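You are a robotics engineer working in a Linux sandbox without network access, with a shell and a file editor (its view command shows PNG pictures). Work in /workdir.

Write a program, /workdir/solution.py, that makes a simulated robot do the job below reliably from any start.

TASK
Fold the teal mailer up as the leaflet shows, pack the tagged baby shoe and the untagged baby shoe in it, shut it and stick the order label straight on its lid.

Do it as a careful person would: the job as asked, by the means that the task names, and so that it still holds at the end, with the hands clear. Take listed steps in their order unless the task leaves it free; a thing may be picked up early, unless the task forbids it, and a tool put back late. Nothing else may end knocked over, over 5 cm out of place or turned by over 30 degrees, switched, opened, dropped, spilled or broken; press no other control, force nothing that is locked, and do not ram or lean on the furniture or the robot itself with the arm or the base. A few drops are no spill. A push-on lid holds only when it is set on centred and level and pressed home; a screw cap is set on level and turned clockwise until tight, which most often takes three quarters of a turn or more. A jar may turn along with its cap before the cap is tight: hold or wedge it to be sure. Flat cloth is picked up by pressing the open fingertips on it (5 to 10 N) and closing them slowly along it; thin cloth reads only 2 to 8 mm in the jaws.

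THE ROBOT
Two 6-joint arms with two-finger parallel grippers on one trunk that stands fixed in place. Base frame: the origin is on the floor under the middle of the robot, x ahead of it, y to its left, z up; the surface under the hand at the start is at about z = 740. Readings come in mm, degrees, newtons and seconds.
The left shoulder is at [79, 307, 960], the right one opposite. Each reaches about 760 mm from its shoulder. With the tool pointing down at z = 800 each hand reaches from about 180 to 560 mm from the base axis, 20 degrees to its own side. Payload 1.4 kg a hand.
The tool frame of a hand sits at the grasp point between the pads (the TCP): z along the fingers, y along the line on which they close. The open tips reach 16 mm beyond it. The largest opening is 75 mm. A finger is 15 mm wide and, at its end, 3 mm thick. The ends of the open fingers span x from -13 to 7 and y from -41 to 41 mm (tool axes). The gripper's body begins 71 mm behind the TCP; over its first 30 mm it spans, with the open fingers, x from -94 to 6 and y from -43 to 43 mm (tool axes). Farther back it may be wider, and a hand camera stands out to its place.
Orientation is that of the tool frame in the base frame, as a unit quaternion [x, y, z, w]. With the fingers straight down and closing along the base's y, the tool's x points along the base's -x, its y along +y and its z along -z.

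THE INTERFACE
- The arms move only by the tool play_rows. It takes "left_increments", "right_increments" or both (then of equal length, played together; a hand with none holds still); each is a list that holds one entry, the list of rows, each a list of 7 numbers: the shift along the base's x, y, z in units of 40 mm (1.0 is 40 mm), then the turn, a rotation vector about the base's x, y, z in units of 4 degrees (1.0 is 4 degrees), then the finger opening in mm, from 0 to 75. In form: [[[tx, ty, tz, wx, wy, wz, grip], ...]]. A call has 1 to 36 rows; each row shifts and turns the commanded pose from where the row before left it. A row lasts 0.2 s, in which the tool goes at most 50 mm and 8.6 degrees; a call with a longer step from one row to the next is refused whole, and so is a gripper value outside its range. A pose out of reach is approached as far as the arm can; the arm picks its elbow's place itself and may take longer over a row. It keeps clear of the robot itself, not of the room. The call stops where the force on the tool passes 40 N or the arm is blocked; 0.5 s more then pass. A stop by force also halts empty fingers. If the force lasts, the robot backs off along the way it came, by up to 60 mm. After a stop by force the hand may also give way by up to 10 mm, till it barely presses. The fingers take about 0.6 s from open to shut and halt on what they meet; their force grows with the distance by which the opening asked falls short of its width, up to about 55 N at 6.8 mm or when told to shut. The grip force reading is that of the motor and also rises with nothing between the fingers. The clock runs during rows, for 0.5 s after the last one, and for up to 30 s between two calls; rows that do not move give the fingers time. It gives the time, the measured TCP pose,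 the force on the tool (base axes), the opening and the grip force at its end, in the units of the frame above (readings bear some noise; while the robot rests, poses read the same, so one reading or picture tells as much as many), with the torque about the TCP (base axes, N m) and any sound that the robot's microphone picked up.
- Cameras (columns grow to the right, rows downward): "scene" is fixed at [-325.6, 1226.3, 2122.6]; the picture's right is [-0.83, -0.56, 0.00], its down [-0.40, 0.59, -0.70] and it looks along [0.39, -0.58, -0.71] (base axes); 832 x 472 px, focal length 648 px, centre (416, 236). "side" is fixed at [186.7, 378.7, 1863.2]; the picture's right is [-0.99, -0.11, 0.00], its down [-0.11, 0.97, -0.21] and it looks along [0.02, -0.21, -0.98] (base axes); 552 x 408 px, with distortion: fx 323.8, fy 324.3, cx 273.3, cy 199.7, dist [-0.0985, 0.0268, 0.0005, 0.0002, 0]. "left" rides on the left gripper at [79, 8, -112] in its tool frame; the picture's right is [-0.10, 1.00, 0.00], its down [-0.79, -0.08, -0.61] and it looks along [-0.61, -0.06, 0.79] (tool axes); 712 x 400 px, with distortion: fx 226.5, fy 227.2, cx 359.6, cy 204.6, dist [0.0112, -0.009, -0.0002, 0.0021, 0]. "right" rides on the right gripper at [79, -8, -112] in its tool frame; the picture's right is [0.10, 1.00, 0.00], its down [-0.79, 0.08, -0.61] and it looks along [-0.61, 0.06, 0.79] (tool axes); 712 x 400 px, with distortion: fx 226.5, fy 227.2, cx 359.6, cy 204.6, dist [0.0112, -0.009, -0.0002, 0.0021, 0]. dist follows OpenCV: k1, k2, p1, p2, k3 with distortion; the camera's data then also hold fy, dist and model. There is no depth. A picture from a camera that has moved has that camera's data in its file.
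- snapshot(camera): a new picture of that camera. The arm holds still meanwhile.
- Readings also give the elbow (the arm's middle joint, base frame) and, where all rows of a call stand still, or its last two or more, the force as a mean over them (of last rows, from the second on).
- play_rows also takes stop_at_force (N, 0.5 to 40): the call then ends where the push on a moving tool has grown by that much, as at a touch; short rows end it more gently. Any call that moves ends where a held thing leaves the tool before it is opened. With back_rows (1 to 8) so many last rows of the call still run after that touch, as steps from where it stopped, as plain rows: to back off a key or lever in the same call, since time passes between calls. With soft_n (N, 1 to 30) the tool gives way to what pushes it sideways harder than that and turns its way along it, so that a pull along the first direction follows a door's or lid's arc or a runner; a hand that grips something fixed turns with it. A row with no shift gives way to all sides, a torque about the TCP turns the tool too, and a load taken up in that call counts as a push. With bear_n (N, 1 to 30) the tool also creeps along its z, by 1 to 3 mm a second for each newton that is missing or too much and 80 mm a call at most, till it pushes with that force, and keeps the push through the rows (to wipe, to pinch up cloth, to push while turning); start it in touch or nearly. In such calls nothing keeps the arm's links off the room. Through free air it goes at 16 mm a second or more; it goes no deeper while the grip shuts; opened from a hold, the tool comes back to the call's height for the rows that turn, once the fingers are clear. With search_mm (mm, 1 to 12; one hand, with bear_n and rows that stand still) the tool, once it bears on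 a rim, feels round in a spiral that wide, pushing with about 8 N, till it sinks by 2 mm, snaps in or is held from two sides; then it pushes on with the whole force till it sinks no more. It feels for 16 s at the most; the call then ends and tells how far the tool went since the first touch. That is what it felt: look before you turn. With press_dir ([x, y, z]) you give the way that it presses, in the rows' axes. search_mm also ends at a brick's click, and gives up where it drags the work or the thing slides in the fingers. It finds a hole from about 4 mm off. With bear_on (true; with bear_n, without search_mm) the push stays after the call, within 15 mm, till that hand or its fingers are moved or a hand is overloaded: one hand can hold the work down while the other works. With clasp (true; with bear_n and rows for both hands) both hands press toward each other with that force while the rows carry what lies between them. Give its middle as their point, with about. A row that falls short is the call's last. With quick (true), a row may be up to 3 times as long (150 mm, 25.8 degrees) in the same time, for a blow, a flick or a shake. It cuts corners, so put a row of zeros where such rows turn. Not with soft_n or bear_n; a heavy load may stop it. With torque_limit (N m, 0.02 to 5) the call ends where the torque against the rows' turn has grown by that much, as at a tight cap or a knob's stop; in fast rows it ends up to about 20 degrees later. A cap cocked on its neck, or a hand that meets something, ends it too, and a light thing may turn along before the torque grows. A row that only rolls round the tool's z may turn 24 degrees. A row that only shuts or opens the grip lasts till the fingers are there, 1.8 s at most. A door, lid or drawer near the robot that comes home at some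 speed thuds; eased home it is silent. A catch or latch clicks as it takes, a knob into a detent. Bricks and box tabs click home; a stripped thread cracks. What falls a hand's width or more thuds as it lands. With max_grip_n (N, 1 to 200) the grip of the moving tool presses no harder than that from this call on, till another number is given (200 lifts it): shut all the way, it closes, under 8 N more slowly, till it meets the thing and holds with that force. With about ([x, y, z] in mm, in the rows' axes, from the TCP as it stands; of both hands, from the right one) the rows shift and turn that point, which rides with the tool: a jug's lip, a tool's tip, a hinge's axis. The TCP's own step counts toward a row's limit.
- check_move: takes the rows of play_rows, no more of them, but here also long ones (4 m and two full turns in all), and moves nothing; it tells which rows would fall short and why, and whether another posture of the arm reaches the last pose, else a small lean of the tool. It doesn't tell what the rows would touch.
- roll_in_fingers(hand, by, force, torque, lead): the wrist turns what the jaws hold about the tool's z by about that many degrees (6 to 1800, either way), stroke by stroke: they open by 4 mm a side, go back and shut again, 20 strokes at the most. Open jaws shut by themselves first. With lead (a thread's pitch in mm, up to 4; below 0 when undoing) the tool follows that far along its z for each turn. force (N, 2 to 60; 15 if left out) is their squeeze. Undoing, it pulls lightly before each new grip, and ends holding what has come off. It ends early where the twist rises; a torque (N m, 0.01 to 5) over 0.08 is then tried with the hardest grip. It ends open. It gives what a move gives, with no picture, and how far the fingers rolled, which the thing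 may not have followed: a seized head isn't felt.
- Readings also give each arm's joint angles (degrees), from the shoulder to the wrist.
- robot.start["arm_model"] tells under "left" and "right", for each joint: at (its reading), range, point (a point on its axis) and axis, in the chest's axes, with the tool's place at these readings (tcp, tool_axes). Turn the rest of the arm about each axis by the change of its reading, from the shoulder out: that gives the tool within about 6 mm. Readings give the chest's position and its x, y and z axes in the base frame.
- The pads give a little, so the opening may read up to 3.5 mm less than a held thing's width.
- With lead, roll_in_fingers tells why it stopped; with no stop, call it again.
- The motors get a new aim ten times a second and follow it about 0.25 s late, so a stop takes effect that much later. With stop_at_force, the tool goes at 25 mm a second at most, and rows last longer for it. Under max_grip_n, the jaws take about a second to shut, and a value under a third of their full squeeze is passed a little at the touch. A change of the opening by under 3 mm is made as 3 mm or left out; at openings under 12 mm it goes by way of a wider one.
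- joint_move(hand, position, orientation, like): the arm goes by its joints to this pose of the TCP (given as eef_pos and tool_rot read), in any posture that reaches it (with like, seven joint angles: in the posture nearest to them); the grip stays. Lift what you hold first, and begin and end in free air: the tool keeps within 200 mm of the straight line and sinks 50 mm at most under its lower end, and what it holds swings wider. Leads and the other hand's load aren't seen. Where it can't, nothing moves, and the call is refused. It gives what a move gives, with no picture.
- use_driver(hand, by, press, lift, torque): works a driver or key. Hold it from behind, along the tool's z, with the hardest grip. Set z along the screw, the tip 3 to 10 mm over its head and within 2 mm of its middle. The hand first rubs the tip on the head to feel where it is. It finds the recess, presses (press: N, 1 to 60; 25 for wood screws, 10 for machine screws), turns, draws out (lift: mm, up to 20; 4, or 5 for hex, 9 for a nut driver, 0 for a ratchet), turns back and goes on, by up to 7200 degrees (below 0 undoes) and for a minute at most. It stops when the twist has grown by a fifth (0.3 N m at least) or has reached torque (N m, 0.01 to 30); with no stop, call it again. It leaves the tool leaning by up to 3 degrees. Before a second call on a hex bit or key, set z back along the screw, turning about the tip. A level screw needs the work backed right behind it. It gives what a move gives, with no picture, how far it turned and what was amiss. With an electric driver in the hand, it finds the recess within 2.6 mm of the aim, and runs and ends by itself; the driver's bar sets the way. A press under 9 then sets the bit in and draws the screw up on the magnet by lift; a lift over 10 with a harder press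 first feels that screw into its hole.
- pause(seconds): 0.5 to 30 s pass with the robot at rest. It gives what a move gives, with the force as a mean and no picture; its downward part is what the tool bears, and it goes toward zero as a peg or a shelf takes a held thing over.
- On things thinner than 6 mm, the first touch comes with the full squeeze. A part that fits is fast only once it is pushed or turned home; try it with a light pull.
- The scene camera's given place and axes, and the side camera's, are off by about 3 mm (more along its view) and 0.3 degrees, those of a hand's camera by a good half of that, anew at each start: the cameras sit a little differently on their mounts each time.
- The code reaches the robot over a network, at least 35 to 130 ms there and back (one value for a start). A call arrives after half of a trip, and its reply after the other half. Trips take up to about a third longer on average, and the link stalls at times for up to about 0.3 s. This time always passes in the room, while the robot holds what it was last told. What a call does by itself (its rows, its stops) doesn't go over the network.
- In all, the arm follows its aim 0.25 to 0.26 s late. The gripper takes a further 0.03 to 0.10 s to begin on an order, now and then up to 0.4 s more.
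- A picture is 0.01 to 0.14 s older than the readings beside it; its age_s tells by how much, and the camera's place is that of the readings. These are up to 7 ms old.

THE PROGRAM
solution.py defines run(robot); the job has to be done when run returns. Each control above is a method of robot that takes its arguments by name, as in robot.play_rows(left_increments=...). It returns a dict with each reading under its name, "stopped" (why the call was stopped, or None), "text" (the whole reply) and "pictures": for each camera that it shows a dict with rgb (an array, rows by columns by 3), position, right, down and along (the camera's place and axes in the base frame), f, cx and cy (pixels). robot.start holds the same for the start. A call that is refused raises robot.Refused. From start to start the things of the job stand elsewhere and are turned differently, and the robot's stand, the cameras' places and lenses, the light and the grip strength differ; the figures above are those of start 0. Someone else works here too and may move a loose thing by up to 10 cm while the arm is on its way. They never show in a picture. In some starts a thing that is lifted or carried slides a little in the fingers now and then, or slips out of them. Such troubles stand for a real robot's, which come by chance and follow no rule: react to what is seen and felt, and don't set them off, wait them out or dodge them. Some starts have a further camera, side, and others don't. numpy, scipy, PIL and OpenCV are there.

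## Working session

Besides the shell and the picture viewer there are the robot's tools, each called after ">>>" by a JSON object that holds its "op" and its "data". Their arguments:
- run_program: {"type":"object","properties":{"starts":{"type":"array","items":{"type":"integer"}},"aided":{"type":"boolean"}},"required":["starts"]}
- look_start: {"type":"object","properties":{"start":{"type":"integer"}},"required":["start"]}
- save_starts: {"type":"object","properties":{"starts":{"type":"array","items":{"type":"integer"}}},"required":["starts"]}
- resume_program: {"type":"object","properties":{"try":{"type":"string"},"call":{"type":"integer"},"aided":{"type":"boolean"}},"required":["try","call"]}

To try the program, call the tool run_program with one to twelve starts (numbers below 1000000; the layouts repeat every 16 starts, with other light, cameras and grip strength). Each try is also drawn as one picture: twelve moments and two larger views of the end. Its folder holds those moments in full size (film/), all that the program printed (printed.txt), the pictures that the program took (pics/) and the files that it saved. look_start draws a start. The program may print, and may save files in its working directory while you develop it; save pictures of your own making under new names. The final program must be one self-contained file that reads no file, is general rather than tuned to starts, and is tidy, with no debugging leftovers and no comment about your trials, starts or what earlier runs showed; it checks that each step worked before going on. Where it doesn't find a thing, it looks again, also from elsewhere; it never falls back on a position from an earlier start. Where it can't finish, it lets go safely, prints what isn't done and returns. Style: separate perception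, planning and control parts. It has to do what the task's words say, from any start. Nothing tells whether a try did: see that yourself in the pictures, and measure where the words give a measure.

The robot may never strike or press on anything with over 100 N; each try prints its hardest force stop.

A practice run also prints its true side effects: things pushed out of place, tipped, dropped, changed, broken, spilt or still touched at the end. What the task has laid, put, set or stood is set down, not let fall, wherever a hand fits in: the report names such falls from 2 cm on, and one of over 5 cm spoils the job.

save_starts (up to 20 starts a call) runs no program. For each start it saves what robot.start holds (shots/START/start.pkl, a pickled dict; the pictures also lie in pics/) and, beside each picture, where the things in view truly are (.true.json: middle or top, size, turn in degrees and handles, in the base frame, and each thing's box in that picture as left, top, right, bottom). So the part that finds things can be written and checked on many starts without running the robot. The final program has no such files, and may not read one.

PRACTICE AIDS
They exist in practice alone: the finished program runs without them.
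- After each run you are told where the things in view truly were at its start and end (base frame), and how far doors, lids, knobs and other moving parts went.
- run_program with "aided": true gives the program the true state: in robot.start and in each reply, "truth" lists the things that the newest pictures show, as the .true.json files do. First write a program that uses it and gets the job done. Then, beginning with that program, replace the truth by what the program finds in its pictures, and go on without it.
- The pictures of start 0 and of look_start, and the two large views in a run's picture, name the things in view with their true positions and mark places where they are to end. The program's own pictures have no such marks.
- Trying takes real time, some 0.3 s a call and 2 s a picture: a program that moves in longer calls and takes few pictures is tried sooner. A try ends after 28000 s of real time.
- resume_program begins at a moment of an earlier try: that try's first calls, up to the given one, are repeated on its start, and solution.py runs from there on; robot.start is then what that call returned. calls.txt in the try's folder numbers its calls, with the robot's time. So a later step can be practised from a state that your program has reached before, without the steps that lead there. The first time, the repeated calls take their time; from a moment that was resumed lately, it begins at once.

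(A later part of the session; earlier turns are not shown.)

View /workdir/tmp/sc0.png

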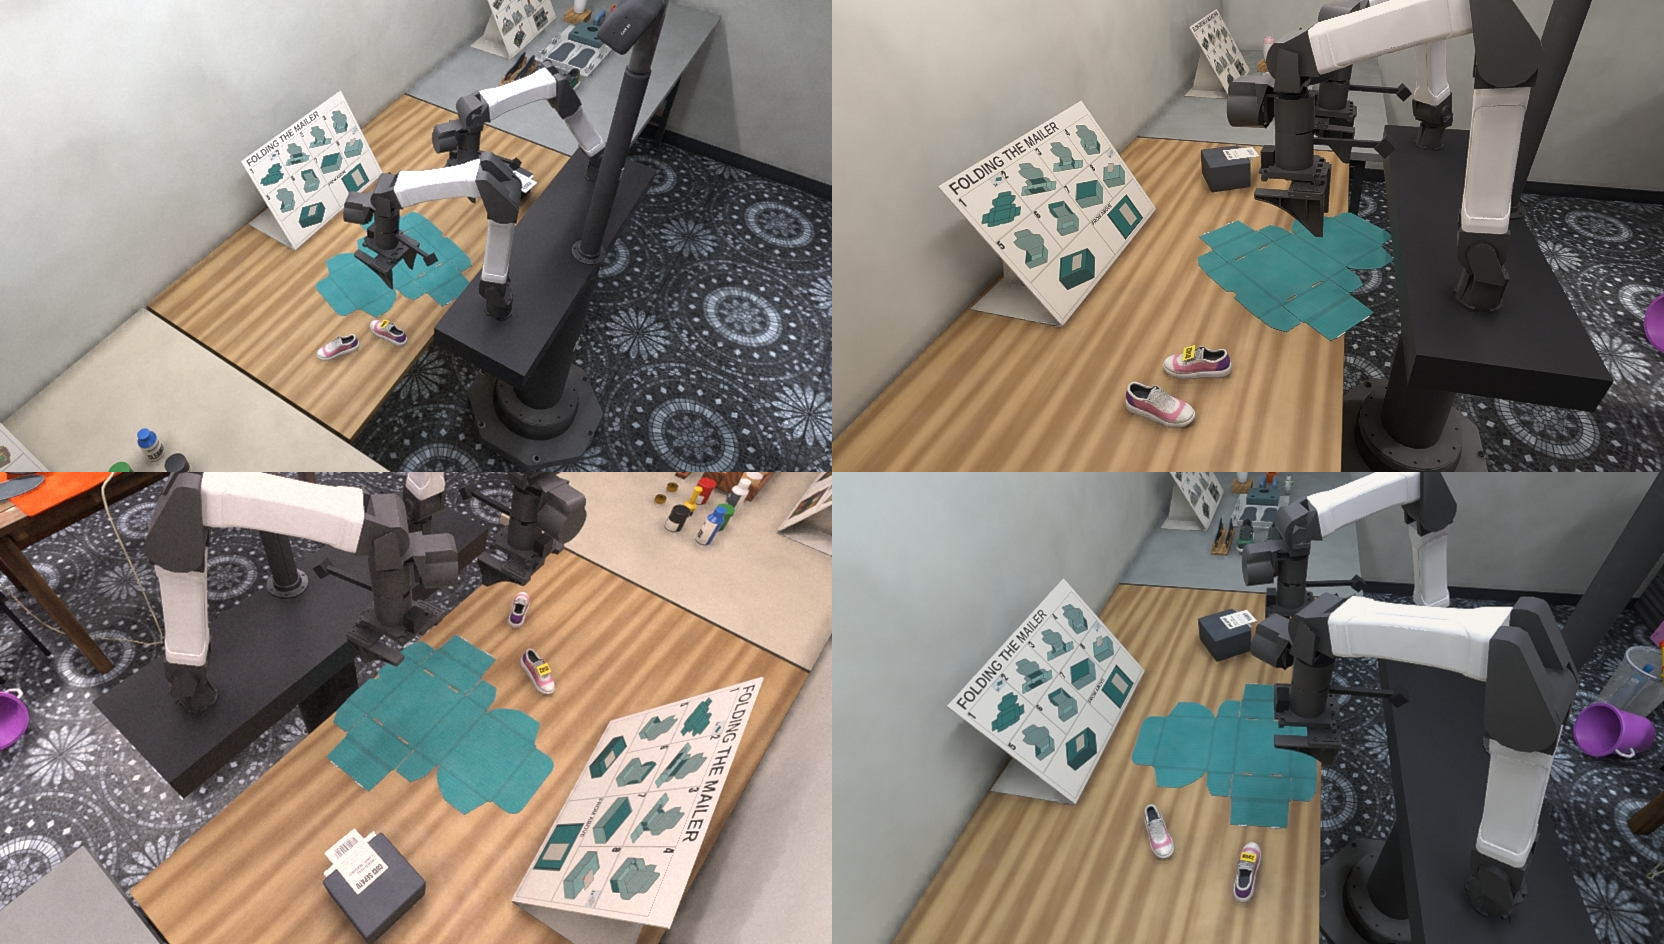

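View /workdir/tmp/sc1.png

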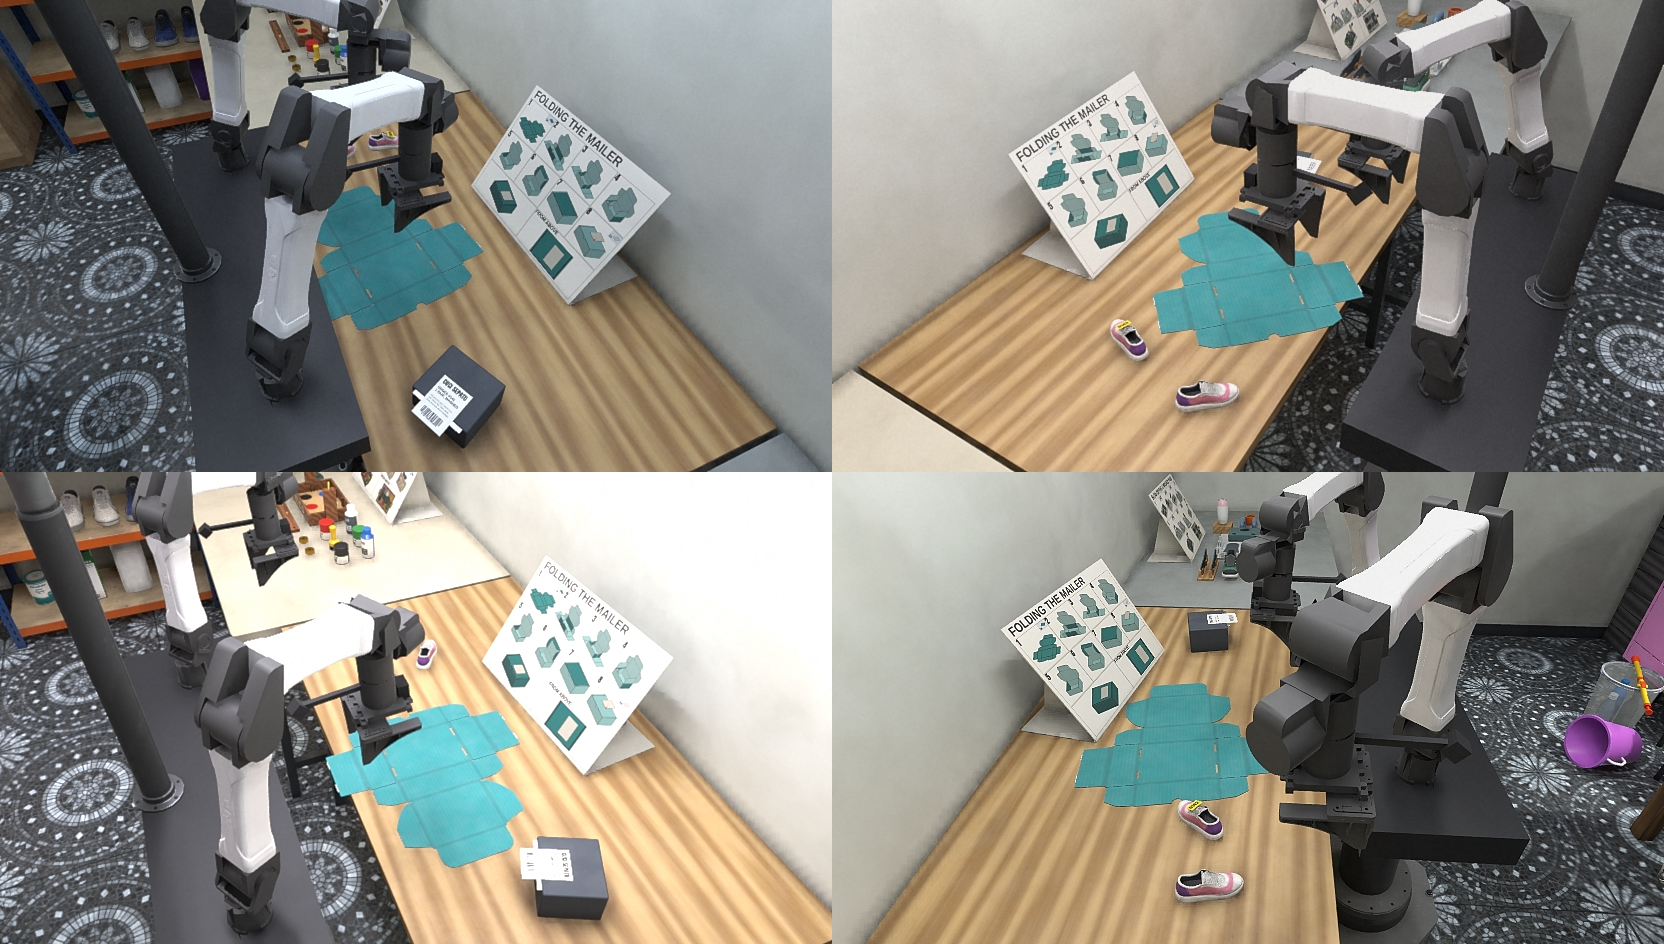

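View /workdir/tmp/sc2.png

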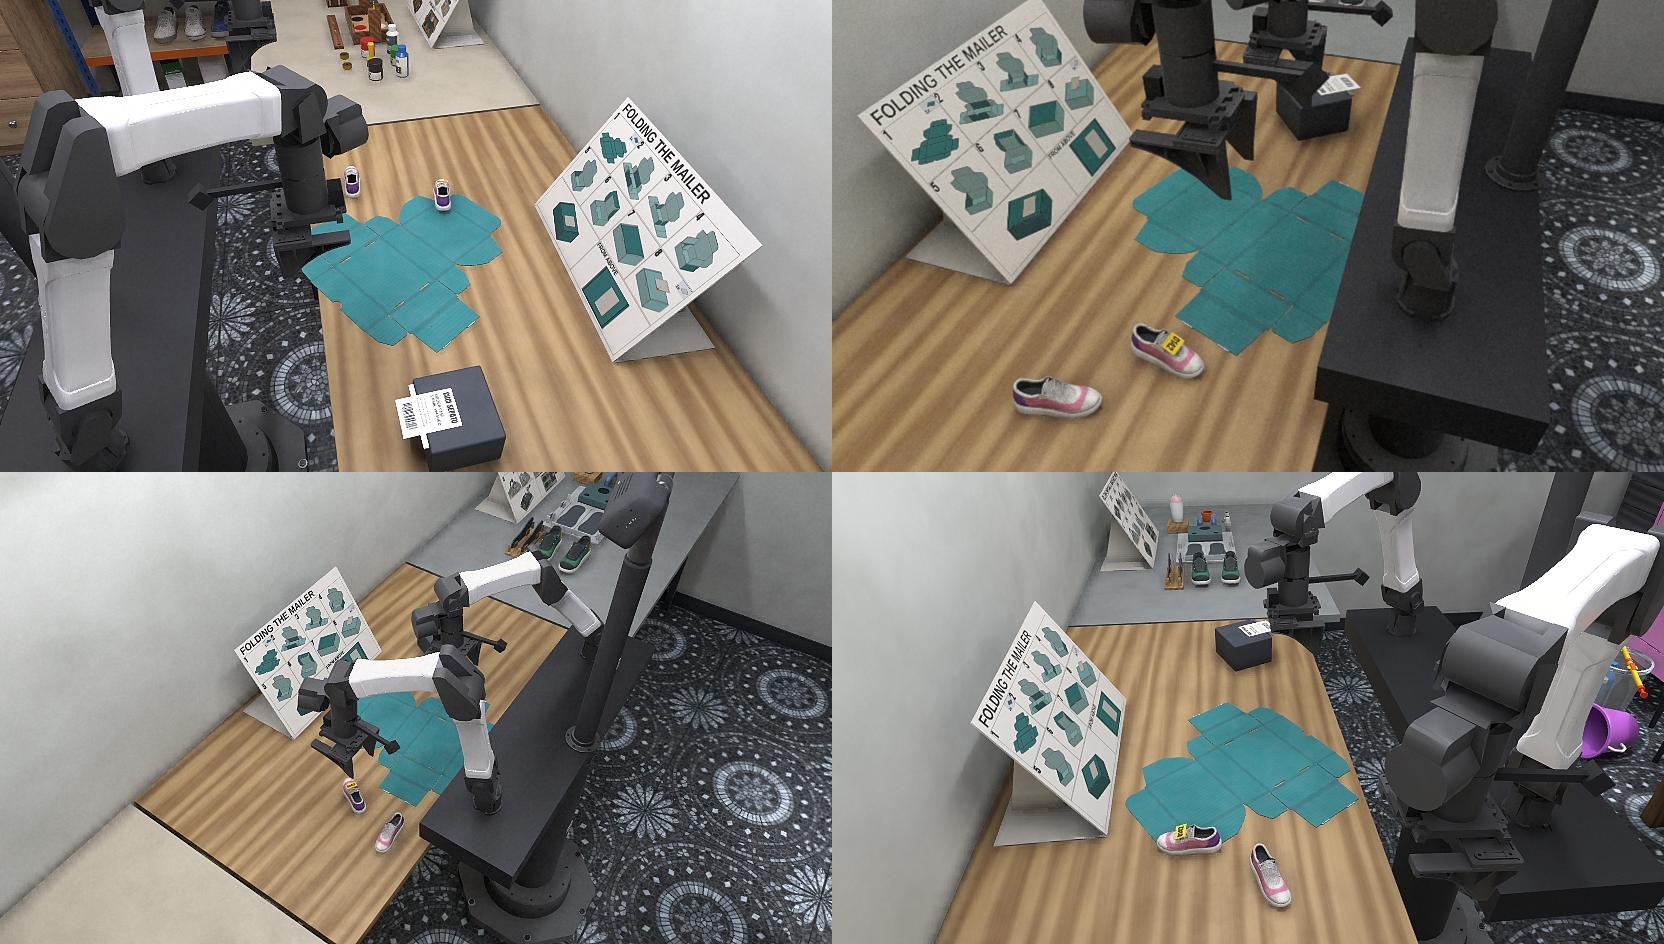

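View /workdir/tmp/sc3.png

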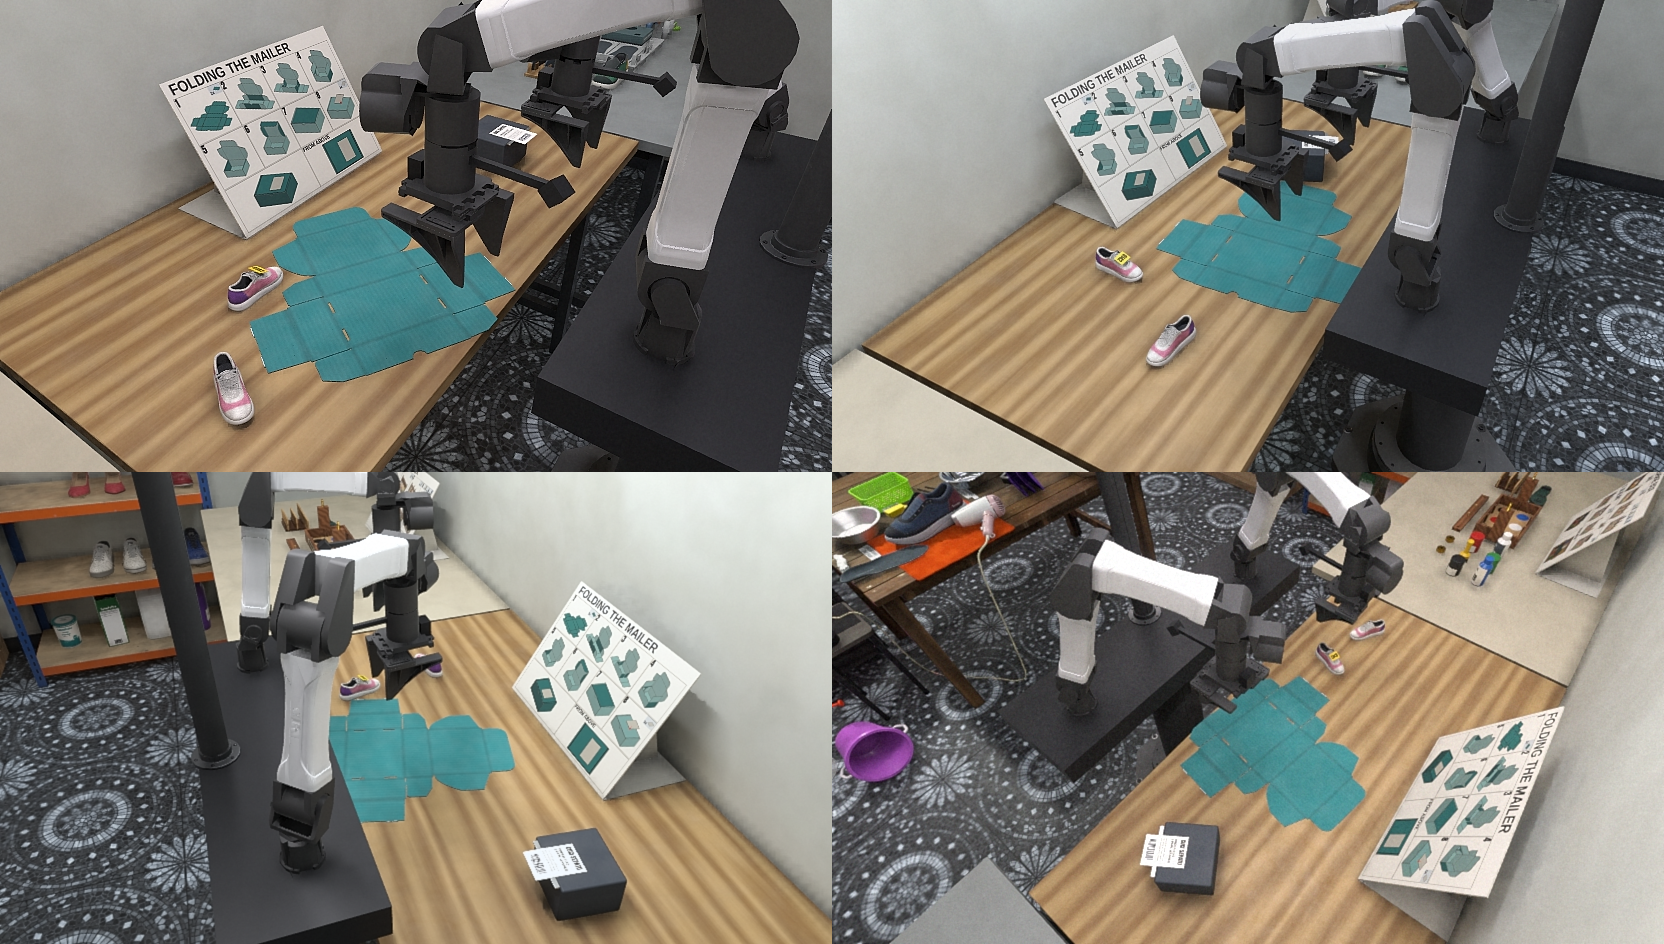

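```bash
cd /workdir; cat > util.py <<'EOF'
import numpy as np, cv2, json, pickle, glob
from scipy.spatial.transform import Rotation as Rot
def load(s): return pickle.load(open(f'/workdir/shots/{s}/start.pkl','rb'))
def truth(s):
    th={}
    for f in glob.glob(f'/workdir/shots/{s}/pics/*.true.json'):
        for t in json.load(open(f))['things']: th[t['name']]=t
    return th
def K(p): return np.array([[p['f'],0,p['cx']],[0,p.get('fy',p['f']),p['cy']],[0,0,1.]])
def D(p): return np.array(p.get('dist',[0,0,0,0,0]),float)
def Rc(p): return np.array([p['right'],p['down'],p['along']],float).T
def ray(p,uv):
    n=cv2.undistortPoints(np.array(uv,float).reshape(-1,1,2),K(p),D(p)).reshape(-1,2)
    d=np.c_[n,np.ones(len(n))]@Rc(p).T
    return d/np.linalg.norm(d,axis=1,keepdims=True)
def proj(p,X):
    Xc=(np.asarray(X,float).reshape(-1,3)-np.array(p['position']))@Rc(p)
    x=Xc[:,0]/Xc[:,2];y=Xc[:,1]/Xc[:,2];k1,k2,p1,p2,k3=D(p);r2=x*x+y*y
    s=1+k1*r2+k2*r2*r2+k3*r2**3
    xd=x*s+2*p1*x*y+p2*(r2+2*x*x);yd=y*s+p1*(r2+2*y*y)+2*p2*x*y
    return np.c_[p['f']*xd+p['cx'],p.get('fy',p['f'])*yd+p['cy']]
def tri(ps,uvs):
    A=np.zeros((3,3));b=np.zeros(3)
    for p,uv in zip(ps,uvs):
        d=ray(p,uv)[0];M=np.eye(3)-np.outer(d,d);A+=M;b+=M@np.array(p['position'])
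    return np.linalg.solve(A,b)
def onz(p,uv,z):
    d=ray(p,uv);o=np.array(p['position']);return o+d*((z-o[2])/d[:,2])[:,None]
def ortho(p,z,x0=0,x1=900,y0=-650,y1=750,res=2.):
    X,Y=np.meshgrid(np.arange(x1,x0,-res),np.arange(y1,y0,-res),indexing='ij')
    uv=proj(p,np.c_[X.ravel(),Y.ravel(),np.full(X.size,z)]).astype(np.float32)
    return cv2.remap(p['rgb'],uv[:,0].reshape(X.shape),uv[:,1].reshape(X.shape),cv2.INTER_LINEAR)
def loadpic(path):
    p=json.load(open(path[:-4]+'.json'));p['rgb']=cv2.imread(path)[:,:,::-1].copy();return p
def save(path,rgb): cv2.imwrite(path,np.ascontiguousarray(rgb[:,:,::-1]))
EOF
python3 -c "
from util import *
d=load(0);P=d['pictures']
for a,b in [((341,92),(79,96)),((241,160),(40,232)),((293,248),(126,222))]:
    print(tri([P['scene'],P['side']],[a,b]).round())
ims=[]
for s in range(16):
    P=load(s)['pictures']
    o=ortho(P['side'],740,res=3.5)
    for x in range(0,900,100): cv2.line(o,(0,int((900-x)/3.5)),(8,int((900-x)/3.5)),(255,255,0),1)
    cv2.putText(o,str(s),(10,20),0,.7,(255,0,0),2)
    ims.append(o); print(s,P['side']['position'],round(P['side']['f']),P['side']['rgb'].shape,P['scene']['position'],round(P['scene']['f']),P['scene']['rgb'].shape,P['left']['f'],P['left']['rgb'].shape)
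save('tmp/o.png',np.vstack([np.hstack(ims[i*4:i*4+4]) for i in range(4)]))
"
```

```text
[ 819.  -57. 1015.]
[ 828.  357. 1022.]
[788. 268. 619.]
0 [ 186.7  378.7 1863.2] 324 (408, 552, 3) [-325.6 1226.3 2122.6] 648 (472, 832, 3) 226.5 (400, 712, 3)
1 [ 286.9  166.5 1816.2] 395 (408, 552, 3) [ 306.6  906.2 1348.8] 476 (472, 832, 3) 226.5 (400, 712, 3)
2 [  21.5  123.5 1728.4] 391 (408, 552, 3) [ 690.  -427.4 1601.4] 500 (472, 832, 3) 226.5 (400, 712, 3)
3 [ 282.6 -264.9 1802.3] 344 (408, 552, 3) [ 385.1  602.6 1534.3] 442 (472, 832, 3) 226.5 (400, 712, 3)
4 [ 119.1  134.1 1856.8] 336 (408, 552, 3) [ 126.5 -698.7 1576.4] 471 (472, 832, 3) 226.5 (400, 712, 3)
5 [ 425.9  174.7 1816.5] 283 (408, 552, 3) [ -10.   996.6 1656.5] 648 (472, 832, 3) 226.5 (400, 712, 3)
6 [ 190.5 -250.6 2155.9] 465 (408, 552, 3) [ 104.1 -871.1 1778.3] 648 (472, 832, 3) 226.5 (400, 712, 3)
7 [ 362.6  -26.6 1911.2] 307 (408, 552, 3) [ 311.8  902.2 1434.7] 472 (472, 832, 3) 226.5 (400, 712, 3)
8 [ 385.3   31.3 1864.4] 351 (408, 552, 3) [ 392.3 -665.6 1521.2] 521 (472, 832, 3) 226.5 (400, 712, 3)
9 [ -22.1 -186.4 2125.3] 440 (408, 552, 3) [ 112.8  860.9 1433.2] 637 (472, 832, 3) 226.5 (400, 712, 3)
10 [ 204.9   23.1 1806.4] 429 (408, 552, 3) [-265.9 1083.3 2150. ] 648 (472, 832, 3) 226.5 (400, 712, 3)
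11 [  67.7  367.8 2154.4] 500 (408, 552, 3) [ 524.2  824.5 1462.7] 531 (472, 832, 3) 226.5 (400, 712, 3)
12 [ 290.2 -100.  1784.1] 307 (408, 552, 3) [  30.4  882.7 1366.8] 589 (472, 832, 3) 226.5 (400, 712, 3)
13 [ 267.8   -5.9 1779.9] 400 (408, 552, 3) [ -62.9 1107.2 1562.9] 648 (472, 832, 3) 226.5 (400, 712, 3)
14 [ 176.5  218.8 1780.2] 360 (408, 552, 3) [    2.8 -1007.8  1622.2] 648 (472, 832, 3) 226.5 (400, 712, 3)
15 [  -8.4  164.3 2148.9] 500 (408, 552, 3) [ 723.5 -519.3 1680.5] 441 (472, 832, 3) 226.5 (400, 712, 3)
```

View /workdir/tmp/o.png

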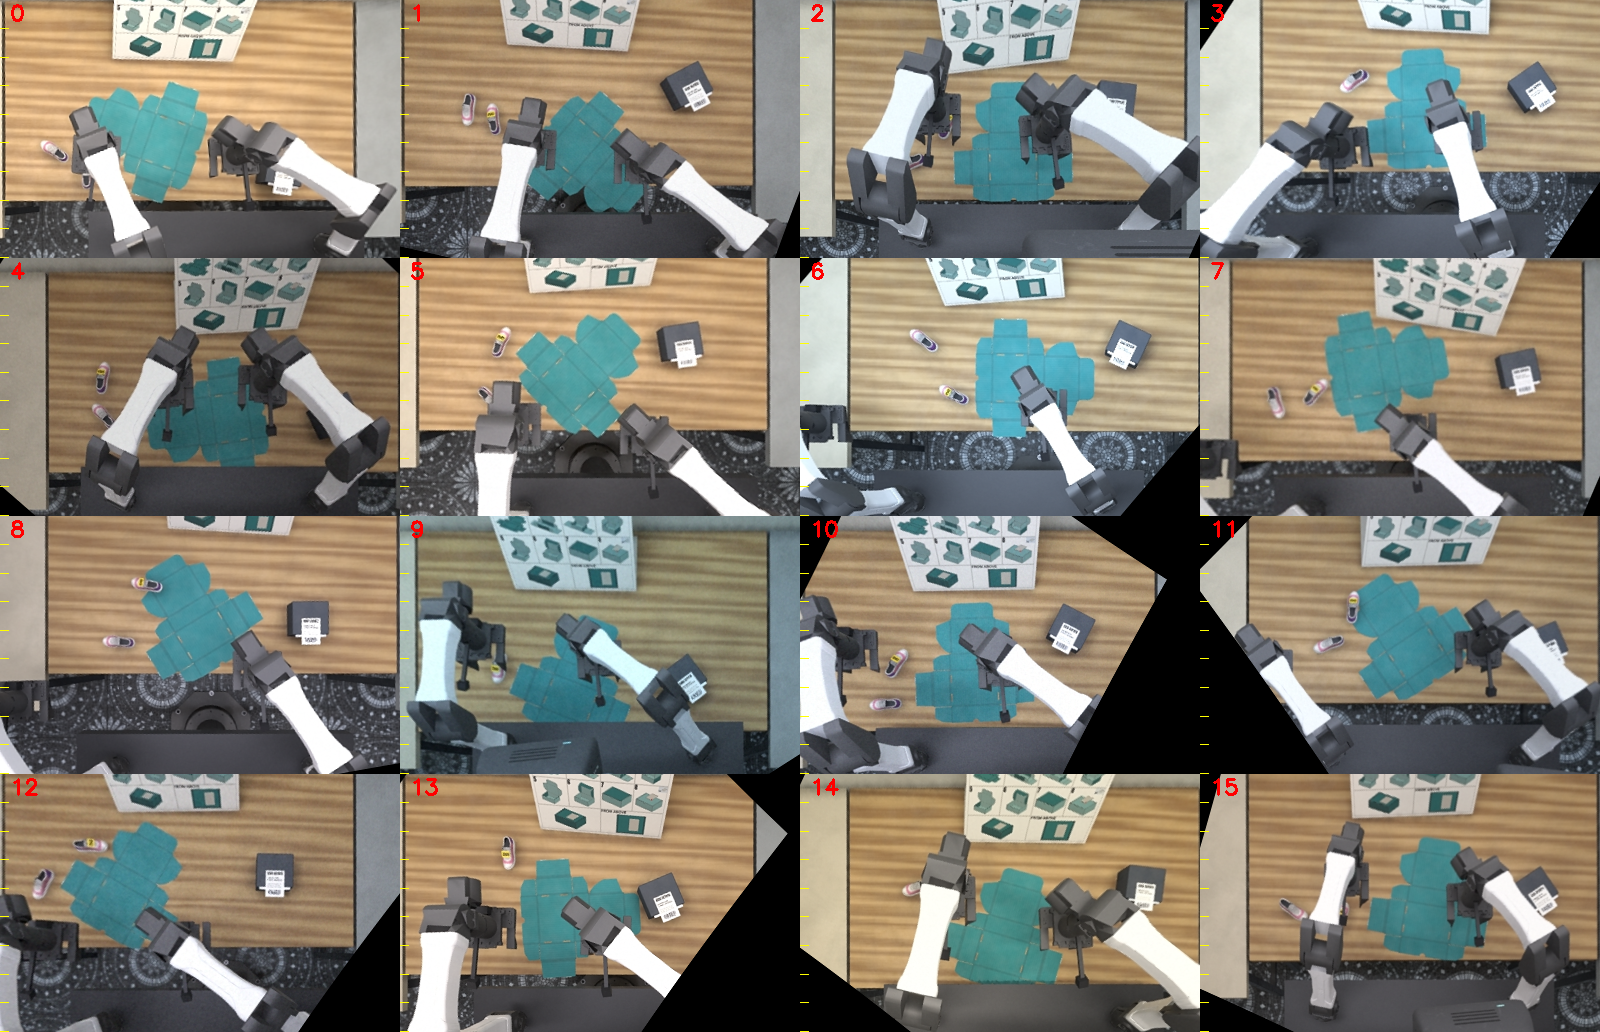

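```bash
cd /workdir; cat > ex.py <<'EOF'
import numpy as np, pickle, time, cv2
from scipy.spatial.transform import Rotation as Rot
DOWN=np.array([[-1.,0,0],[0,1,0],[0,0,-1]])
def R(ax,deg): return Rot.from_rotvec(np.radians(deg)*np.asarray(ax,float)/np.linalg.norm(ax)).as_matrix()
def Rz(d): return R([0,0,1],d)
def Ry(d): return R([0,1,0],d)
def Rx(d): return R([1,0,0],d)
class Ex:
    def __init__(s,robot):
        s.r=robot;s.last=robot.start;s.log=[]
        s.cmd={h:[np.array(s.last[h+'_eef_pos']),Rot.from_quat(s.last[h+'_tool_rot']).as_matrix(),s.last[h+'_width']] for h in('left','right')}
    def pose(s,h): return np.array(s.last[h+'_eef_pos']),Rot.from_quat(s.last[h+'_tool_rot']).as_matrix()
    def go(s,h,p,Rm,g=None,step=30,rel='cmd',**kw):
        p0,R0,g0=s.cmd[h]
        if rel=='meas': p0,R0=s.pose(h)
        if g is None: g=g0
        g=min(g,75)
        d=np.asarray(p,float)-p0;w=np.degrees(Rot.from_matrix(Rm@R0.T).as_rotvec())
        n=int(max(1,np.ceil(np.linalg.norm(d)/step),np.ceil(np.linalg.norm(w)/7)))
        rows=[[*(d/n/40),*(w/n/4),g]]*n
        rows=[[float(x) for x in r] for r in rows]
        for i in range(0,n,36):
            s.last=s.r.play_rows(**{h+'_increments':[rows[i:i+36]]},**kw)
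        s.cmd[h]=[np.asarray(p,float),Rm,g]
        pm,Rr=s.pose(h)
        print(h,'t',s.last['clock'],'to',np.round(p,1),'err',(pm-p).round(1),np.degrees(Rot.from_matrix(Rr@Rm.T).as_rotvec()).round(1),'F',s.last[h+'_force'],'q',s.last[h+'_joint angles'],s.last['stopped'],list(s.last.get('pictures',{})))
    def snap(s,c):
        r=s.r.snapshot(camera=c)
        s.log.append((c,{k:v for k,v in s.last.items() if k!='pictures'},r))
        return r
EOF
cat > solution.py <<'EOF'
import sys,os
sys.path.insert(0,'/workdir')
from ex import *
def run(robot):
    print(os.getcwd(),[m for m in dir(robot) if m[0]!='_'])
    e=Ex(robot)
    t=time.time()
    e.go('right',[300,-250,1000],DOWN)
    print(e.last['text']); print(e.last.keys())
    r=e.snap('right'); print(r.keys(), r['text'])
    e.go('left',[400,250,1000],DOWN)
    e.go('left',[540,200,1010],Ry(0)@DOWN)
    e.snap('left')
    for y in (300,200,100,0):
        e.go('left',[640,y,1000],Ry(-25)@DOWN)
        e.snap('left')
        e.go('left',[620,y,900],Ry(-25)@DOWN)
        e.snap('left')
    e.go('left',[400,200,950],DOWN)
    e.snap('left')
    e.snap('scene')
    print(time.time()-t)
    pickle.dump(e.log,open('log.pkl','wb'))
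EOF
```

```text
(no output)
```

>>> {"op": "run_program", "data": {"starts": [0], "aided": true}}

```text
start 0: the program ran to its end; ended at 21 s after 24 calls; force stops 0; side effects: none; picture: runs/002_start0/film.png
truly, at the start (base frame, mm): teal mailer middle [402.0, 170.0, 741.0], turned -19.0 degrees; tagged baby shoe middle [294.0, 445.0, 761.0], turned -178.0 degrees; teal mailer inside top [403.0, 174.0, 742.0], turned -19.0 degrees; untagged baby shoe middle [370.0, 556.0, 761.0], turned -126.0 degrees; order label middle [259.0, -203.0, 815.0], turned -98.0 degrees; teal mailer left front ear middle [268.0, 121.0, 741.0], turned to -0.0 degrees (shut 90.0, open 0.0); teal mailer left lid wing middle [367.0, 376.0, 741.0], turned to 0.0 degrees (shut 90.0, open 0.0); teal mailer front wall middle [373.0, 84.0, 741.0], turned to 0.0 degrees (shut 90.0, open 0.0); teal mailer left back ear middle [326.0, 291.0, 741.0], turned to 0.0 degrees (shut 90.0, open 0.0); teal mailer left outer wall middle [293.0, 207.0, 741.0], turned to 0.0 degrees (shut 90.0, open 0.0); teal mailer left wall top middle [264.0, 217.0, 741.0], turned to 0.0 degrees (shut 90.0, open 0.0); teal mailer left inner wall middle [234.0, 227.0, 741.0], turned to 0.0 degrees (shut 90.0, open 0.0); teal mailer lid middle [461.0, 341.0, 741.0], turned to 0.0 degrees (shut 90.0, open 0.0); teal mailer right front ear middle [478.0, 50.0, 741.0], turned to -0.0 degrees (shut 90.0, open 0.0); teal mailer tuck flap middle [489.0, 423.0, 741.0], turned to -0.0 degrees (shut 90.0, open 0.0); teal mailer back wall middle [432.0, 256.0, 741.0], turned to -0.0 degrees (shut 90.0, open 0.0)
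truly, at the end (base frame, mm): teal mailer middle [402.0, 170.0, 741.0], turned -19.0 degrees; tagged baby shoe middle [294.0, 445.0, 761.0], turned -178.0 degrees; teal mailer inside top [403.0, 174.0, 742.0], turned -19.0 degrees; untagged baby shoe middle [370.0, 556.0, 761.0], turned -126.0 degrees; order label middle [259.0, -203.0, 815.0], turned -98.0 degrees; teal mailer left wall top middle [264.0, 217.0, 741.0], turned to 0.0 degrees (shut 90.0, open 0.0); teal mailer left outer wall middle [293.0, 207.0, 741.0], turned to 0.0 degrees (shut 90.0, open 0.0); teal mailer left inner wall middle [234.0, 227.0, 741.0], turned to 0.0 degrees (shut 90.0, open 0.0); teal mailer left back ear middle [326.0, 291.0, 741.0], turned to 0.0 degrees (shut 90.0, open 0.0); label feeder middle [299.0, -209.0, 777.0], turned -98.0 degrees; teal mailer left front ear middle [268.0, 121.0, 741.0], turned to -0.0 degrees (shut 90.0, open 0.0); teal mailer back wall middle [432.0, 256.0, 741.0], turned to -0.0 degrees (shut 90.0, open 0.0); teal mailer left lid wing middle [367.0, 376.0, 741.0], turned to 0.0 degrees (shut 90.0, open 0.0); teal mailer front wall middle [373.0, 84.0, 741.0], turned to 0.0 degrees (shut 90.0, open 0.0); teal mailer lid middle [461.0, 341.0, 741.0], turned to 0.0 degrees (shut 90.0, open 0.0); teal mailer right outer wall middle [511.0, 133.0, 741.0], turned to 0.0 degrees (shut 90.0, open 0.0)
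truly, parts that move: teal mailer left front ear turns from 90 (shut) to 0 (open) degrees: -0 at the start, -0 to -0 on the way, -0 at the end; teal mailer left lid wing turns from 90 (shut) to 0 (open) degrees: 0 at the start, 0 to 0 on the way, 0 at the end; teal mailer front wall turns from 90 (shut) to 0 (open) degrees: 0 at the start, 0 to 0 on the way, 0 at the end; teal mailer left back ear turns from 90 (shut) to 0 (open) degrees: 0 at the start, 0 to 0 on the way, 0 at the end; teal mailer left outer wall turns from 90 (shut) to 0 (open) degrees: 0 at the start, 0 to 0 on the way, 0 at the end; teal mailer left wall top turns from 90 (shut) to 0 (open) degrees: 0 at the start, 0 to 0 on the way, 0 at the end; teal mailer left inner wall turns from 90 (shut) to 0 (open) degrees: 0 at the start, 0 to 0 on the way, 0 at the end; teal mailer lid turns from 90 (shut) to 0 (open) degrees: 0 at the start, 0 to 0 on the way, 0 at the end
 997.9]
right_tool_rot: [0.0, 1.0, 0.0, 0.003]
right_force: [1.1, 0.9, 0.3]
right_torque: [0.01, -0.05, -0.07]
right_width: 75.1
right_finger_force: 0.0
right_joint angles: [10.2, 3.7, 0.0, 96.7, 79.4, 90.0, 10.2]
right_elbow: [95.9, -292.9, 1222.9]
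right joints allow a turn about the tool's z of: [110.0, -130.0]
chest position: [-0.1, 0.1, 960.0]
chest axes: [[1.0, 0.0, 0.0], [0.0, 1.0, 0.0], [0.0, 0.0, 1.0]]
dict_keys(['stopped', 'text', 'clock', 'left_eef_pos', 'left_tool_rot', 'left_force', 'left_torque', 'left_width', 'left_finger_force', 'left_joint angles', 'left_elbow', 'right_eef_pos', 'right_tool_rot', 'right_force', 'right_torque', 'right_width', 'right_finger_force', 'right_joint angles', 'right_elbow', "right joints allow a turn about the tool's z of", 'chest position', 'chest axes', 'truth', 'pictures'])
dict_keys(['stopped', 'text', 'taken', 'truth', 'pictures']) taken
left t 4.7 to [ 400  250 1000] err [-2.9  1.2 -0.8] [-0.3 -0.3 -0.1] F [-3.1, -0.3, -0.8] q [7.2, 25.7, 0.0, 68.5, 85.5, 89.7, 7.1] None []
left t 5.5 to [ 540  200 1010] err [-126.2   45.4   -9.8] [-0.3 -0.2 -0.1] F [-2.7, 0.3, -1.5] q [7.7, 30.4, 0.0, 61.3, 88.1, 89.7, 7.6] None []
left t 7.2 to [ 640  300 1000] err [-124.    43.3  -11. ] [0.1 0.  0.1] F [0.8, 0.3, 0.2] q [-5.7, 28.6, 0.0, 67.5, 59.0, 87.8, -5.1] None []
left t 8.7 to [620 300 900] err [-124.3   44.8  -13.8] [0.1 0.4 0.1] F [2.5, 0.3, 0.2] q [-6.2, 26.3, 0.0, 94.4, 34.8, 87.6, -5.6] None []
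left t 10.4 to [ 640  200 1000] err [-126.1   45.3   -6.7] [-0.4 -0.9 -0.4] F [-1.8, -0.7, -0.6] q [7.2, 27.6, 0.0, 68.3, 58.4, 92.7, 6.3] None []
left t 11.9 to [620 200 900] err [-125.6   46.5  -14. ] [-0.1  0.3 -0.4] F [1.0, 0.8, -0.6] q [7.4, 26.2, 0.0, 94.7, 34.6, 92.7, 6.4] None []
left t 13.6 to [ 640  100 1000] err [-126.2   46.9   -7.6] [-0.5 -0.7 -0.5] F [-3.1, 1.0, -1.0] q [19.8, 34.8, 0.0, 57.1, 63.7, 97.9, 17.7] None []
left t 15.1 to [620 100 900] err [-125.4   46.   -13.8] [-0.   0.5 -0.4] F [2.0, -0.7, -0.2] q [20.8, 32.0, 0.0, 85.5, 39.4, 98.3, 18.7] None []
left t 16.8 to [ 640    0 1000] err [-128.4   47.    -9.7] [-0.5 -0.4 -0.5] F [-0.3, 0.5, 0.2] q [30.9, 57.8, 0.0, 15.8, 84.0, 102.2, 28.1] None []
left t 18.3 to [620   0 900] err [-130.7   48.9  -22.7] [ 0.8  1.7 -0.4] F [0.6, 0.0, -1.1] q [32.1, 43.5, 0.0, 68.1, 48.6, 102.7, 29.3] None []
left t 21.2 to [400 200 950] err [-123.2   43.   -10.9] [ 0.1 -0.9  0.2] F [2.5, -0.4, 0.2] q [12.5, -1.1, 0.0, 114.9, 65.3, 90.3, 12.7] None []
28.3602774143219
```

```bash
cd /workdir; ls runs/002_start0 runs/002_start0/*/; head -30 runs/002_start0/printed.txt | cut -c1-400; cat runs/002_start0/calls.txt | cut -c1-300 | head; python3 -c "
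from util import *
fs=sorted(glob.glob('runs/002_start0/pics/*left.png'));print(fs)
ims=[cv2.imread(f)[::-1,::-1] for f in fs[-9:]]
cv2.imwrite('tmp/o.png',np.vstack([np.hstack([ims[0],ims[2]]),np.hstack([ims[4],ims[6]])]))
"
```

```text
runs/002_start0:
calls.txt
film
film.png
log.pkl
pics
printed.txt
solution.py

runs/002_start0/film/:
00_0s.png
01_0s.png
02_6s.png
03_6s.png
04_12s.png
05_12s.png
06_18s.png
07_18s.png
08_21s.png
09_21s.png
10_21s.png
11_21s.png

runs/002_start0/pics/:
000_left.json
000_left.png
000_right.json
000_right.png
000_scene.json
000_scene.png
000_side.json
000_side.png
002_right.json
002_right.png
006_left.json
006_left.png
008_left.json
008_left.png
010_left.json
010_left.png
012_left.json
012_left.png
015_left.json
015_left.png
017_left.json
017_left.png
019_left.json
019_left.png
021_left.json
021_left.png
024_left.json
024_left.png
026_left.json
026_left.png
027_scene.json
027_scene.png
/workdir/runs/002_start0 ['Refused', 'start']
right t 2.6 to [ 300 -250 1000] err [ 1.5  1.3 -2.1] [ 0.  -0.3  0. ] F [1.1, 0.9, 0.3] q [10.2, 3.7, 0.0, 96.7, 79.4, 90.0, 10.2] None []
clock: 2.6
left_eef_pos: [275.7, 402.1, 954.7]
left_tool_rot: [-0.002, 1.0, 0.003, -0.003]
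left_force: [0.6, 0.0, -0.2]
left_torque: [0.04, 0.03, 0.01]
left_width: 75.1
left_finger_force: 0.0
left_joint angles: [-21.3, 2.0, 0.0, 108.4, 69.8, 90.4, -21.1]
left_elbow: [87.0, 311.0, 1224.0]
right_eef_pos: [301.5, -248.7, 997.9]
right_tool_rot: [0.0, 1.0, 0.0, 0.003]
right_force: [1.1, 0.9, 0.3]
right_torque: [0.01, -0.05, -0.07]
right_width: 75.1
right_finger_force: 0.0
right_joint angles: [10.2, 3.7, 0.0, 96.7, 79.4, 90.0, 10.2]
right_elbow: [95.9, -292.9, 1222.9]
right joints allow a turn about the tool's z of: [110.0, -130.0]
chest position: [-0.1, 0.1, 960.0]
chest axes: [[1.0, 0.0, 0.0], [0.0, 1.0, 0.0], [0.0, 0.0, 1.0]]
dict_keys(['stopped', 'text', 'clock', 'left_eef_pos', 'left_tool_rot', 'left_force', 'left_torque', 'left_width', 'left_finger_force', 'left_joint angles', 'left_elbow', 'right_eef_pos', 'right_tool_rot', 'right_force', 'right_torque', 'right_width', 'right_finger_force', 'right_joint angles', 'right_elbow', "right joints allow a turn about the tool's z of", 'chest position', 'chest axes', 'truth
dict_keys(['stopped', 'text', 'taken', 'truth', 'pictures']) taken
left t 4.7 to [ 400  250 1000] err [-2.9  1.2 -0.8] [-0.3 -0.3 -0.1] F [-3.1, -0.3, -0.8] q [7.2, 25.7, 0.0, 68.5, 85.5, 89.7, 7.1] None []
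left t 5.5 to [ 540  200 1010] err [-126.2   45.4   -9.8] [-0.3 -0.2 -0.1] F [-2.7, 0.3, -1.5] q [7.7, 30.4, 0.0, 61.3, 88.1, 89.7, 7.6] None []
left t 7.2 to [ 640  300 1000] err [-124.    43.3  -11. ] [0.1 0.  0.1] F [0.8, 0.3, 0.2] q [-5.7, 28.6, 0.0, 67.5, 59.0, 87.8, -5.1] None []
left t 8.7 to [620 300 900] err [-124.3   44.8  -13.8] [0.1 0.4 0.1] F [2.5, 0.3, 0.2] q [-6.2, 26.3, 0.0, 94.4, 34.8, 87.6, -5.6] None []
left t 10.4 to [ 640  200 1000] err [-126.1   45.3   -6.7] [-0.4 -0.9 -0.4] F [-1.8, -0.7, -0.6] q [7.2, 27.6, 0.0, 68.3, 58.4, 92.7, 6.3] None []
left t 11.9 to [620 200 900] err [-125.6   46.5  -14. ] [-0.1  0.3 -0.4] F [1.0, 0.8, -0.6] q [7.4, 26.2, 0.0, 94.7, 34.6, 92.7, 6.4] None []
1 2.6 s play_rows
2 2.7 s snapshot
3 4.7 s play_rows
4 5.5 s play_rows
5 5.6 s snapshot
6 7.2 s play_rows
7 7.3 s snapshot
8 8.7 s play_rows
9 8.8 s snapshot
10 10.4 s play_rows
['runs/002_start0/pics/000_left.png', 'runs/002_start0/pics/006_left.png', 'runs/002_start0/pics/008_left.png', 'runs/002_start0/pics/010_left.png', 'runs/002_start0/pics/012_left.png', 'runs/002_start0/pics/015_left.png', 'runs/002_start0/pics/017_left.png', 'runs/002_start0/pics/019_left.png', 'runs/002_start0/pics/021_left.png', 'runs/002_start0/pics/024_left.png', 'runs/002_start0/pics/026_left.png']
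```

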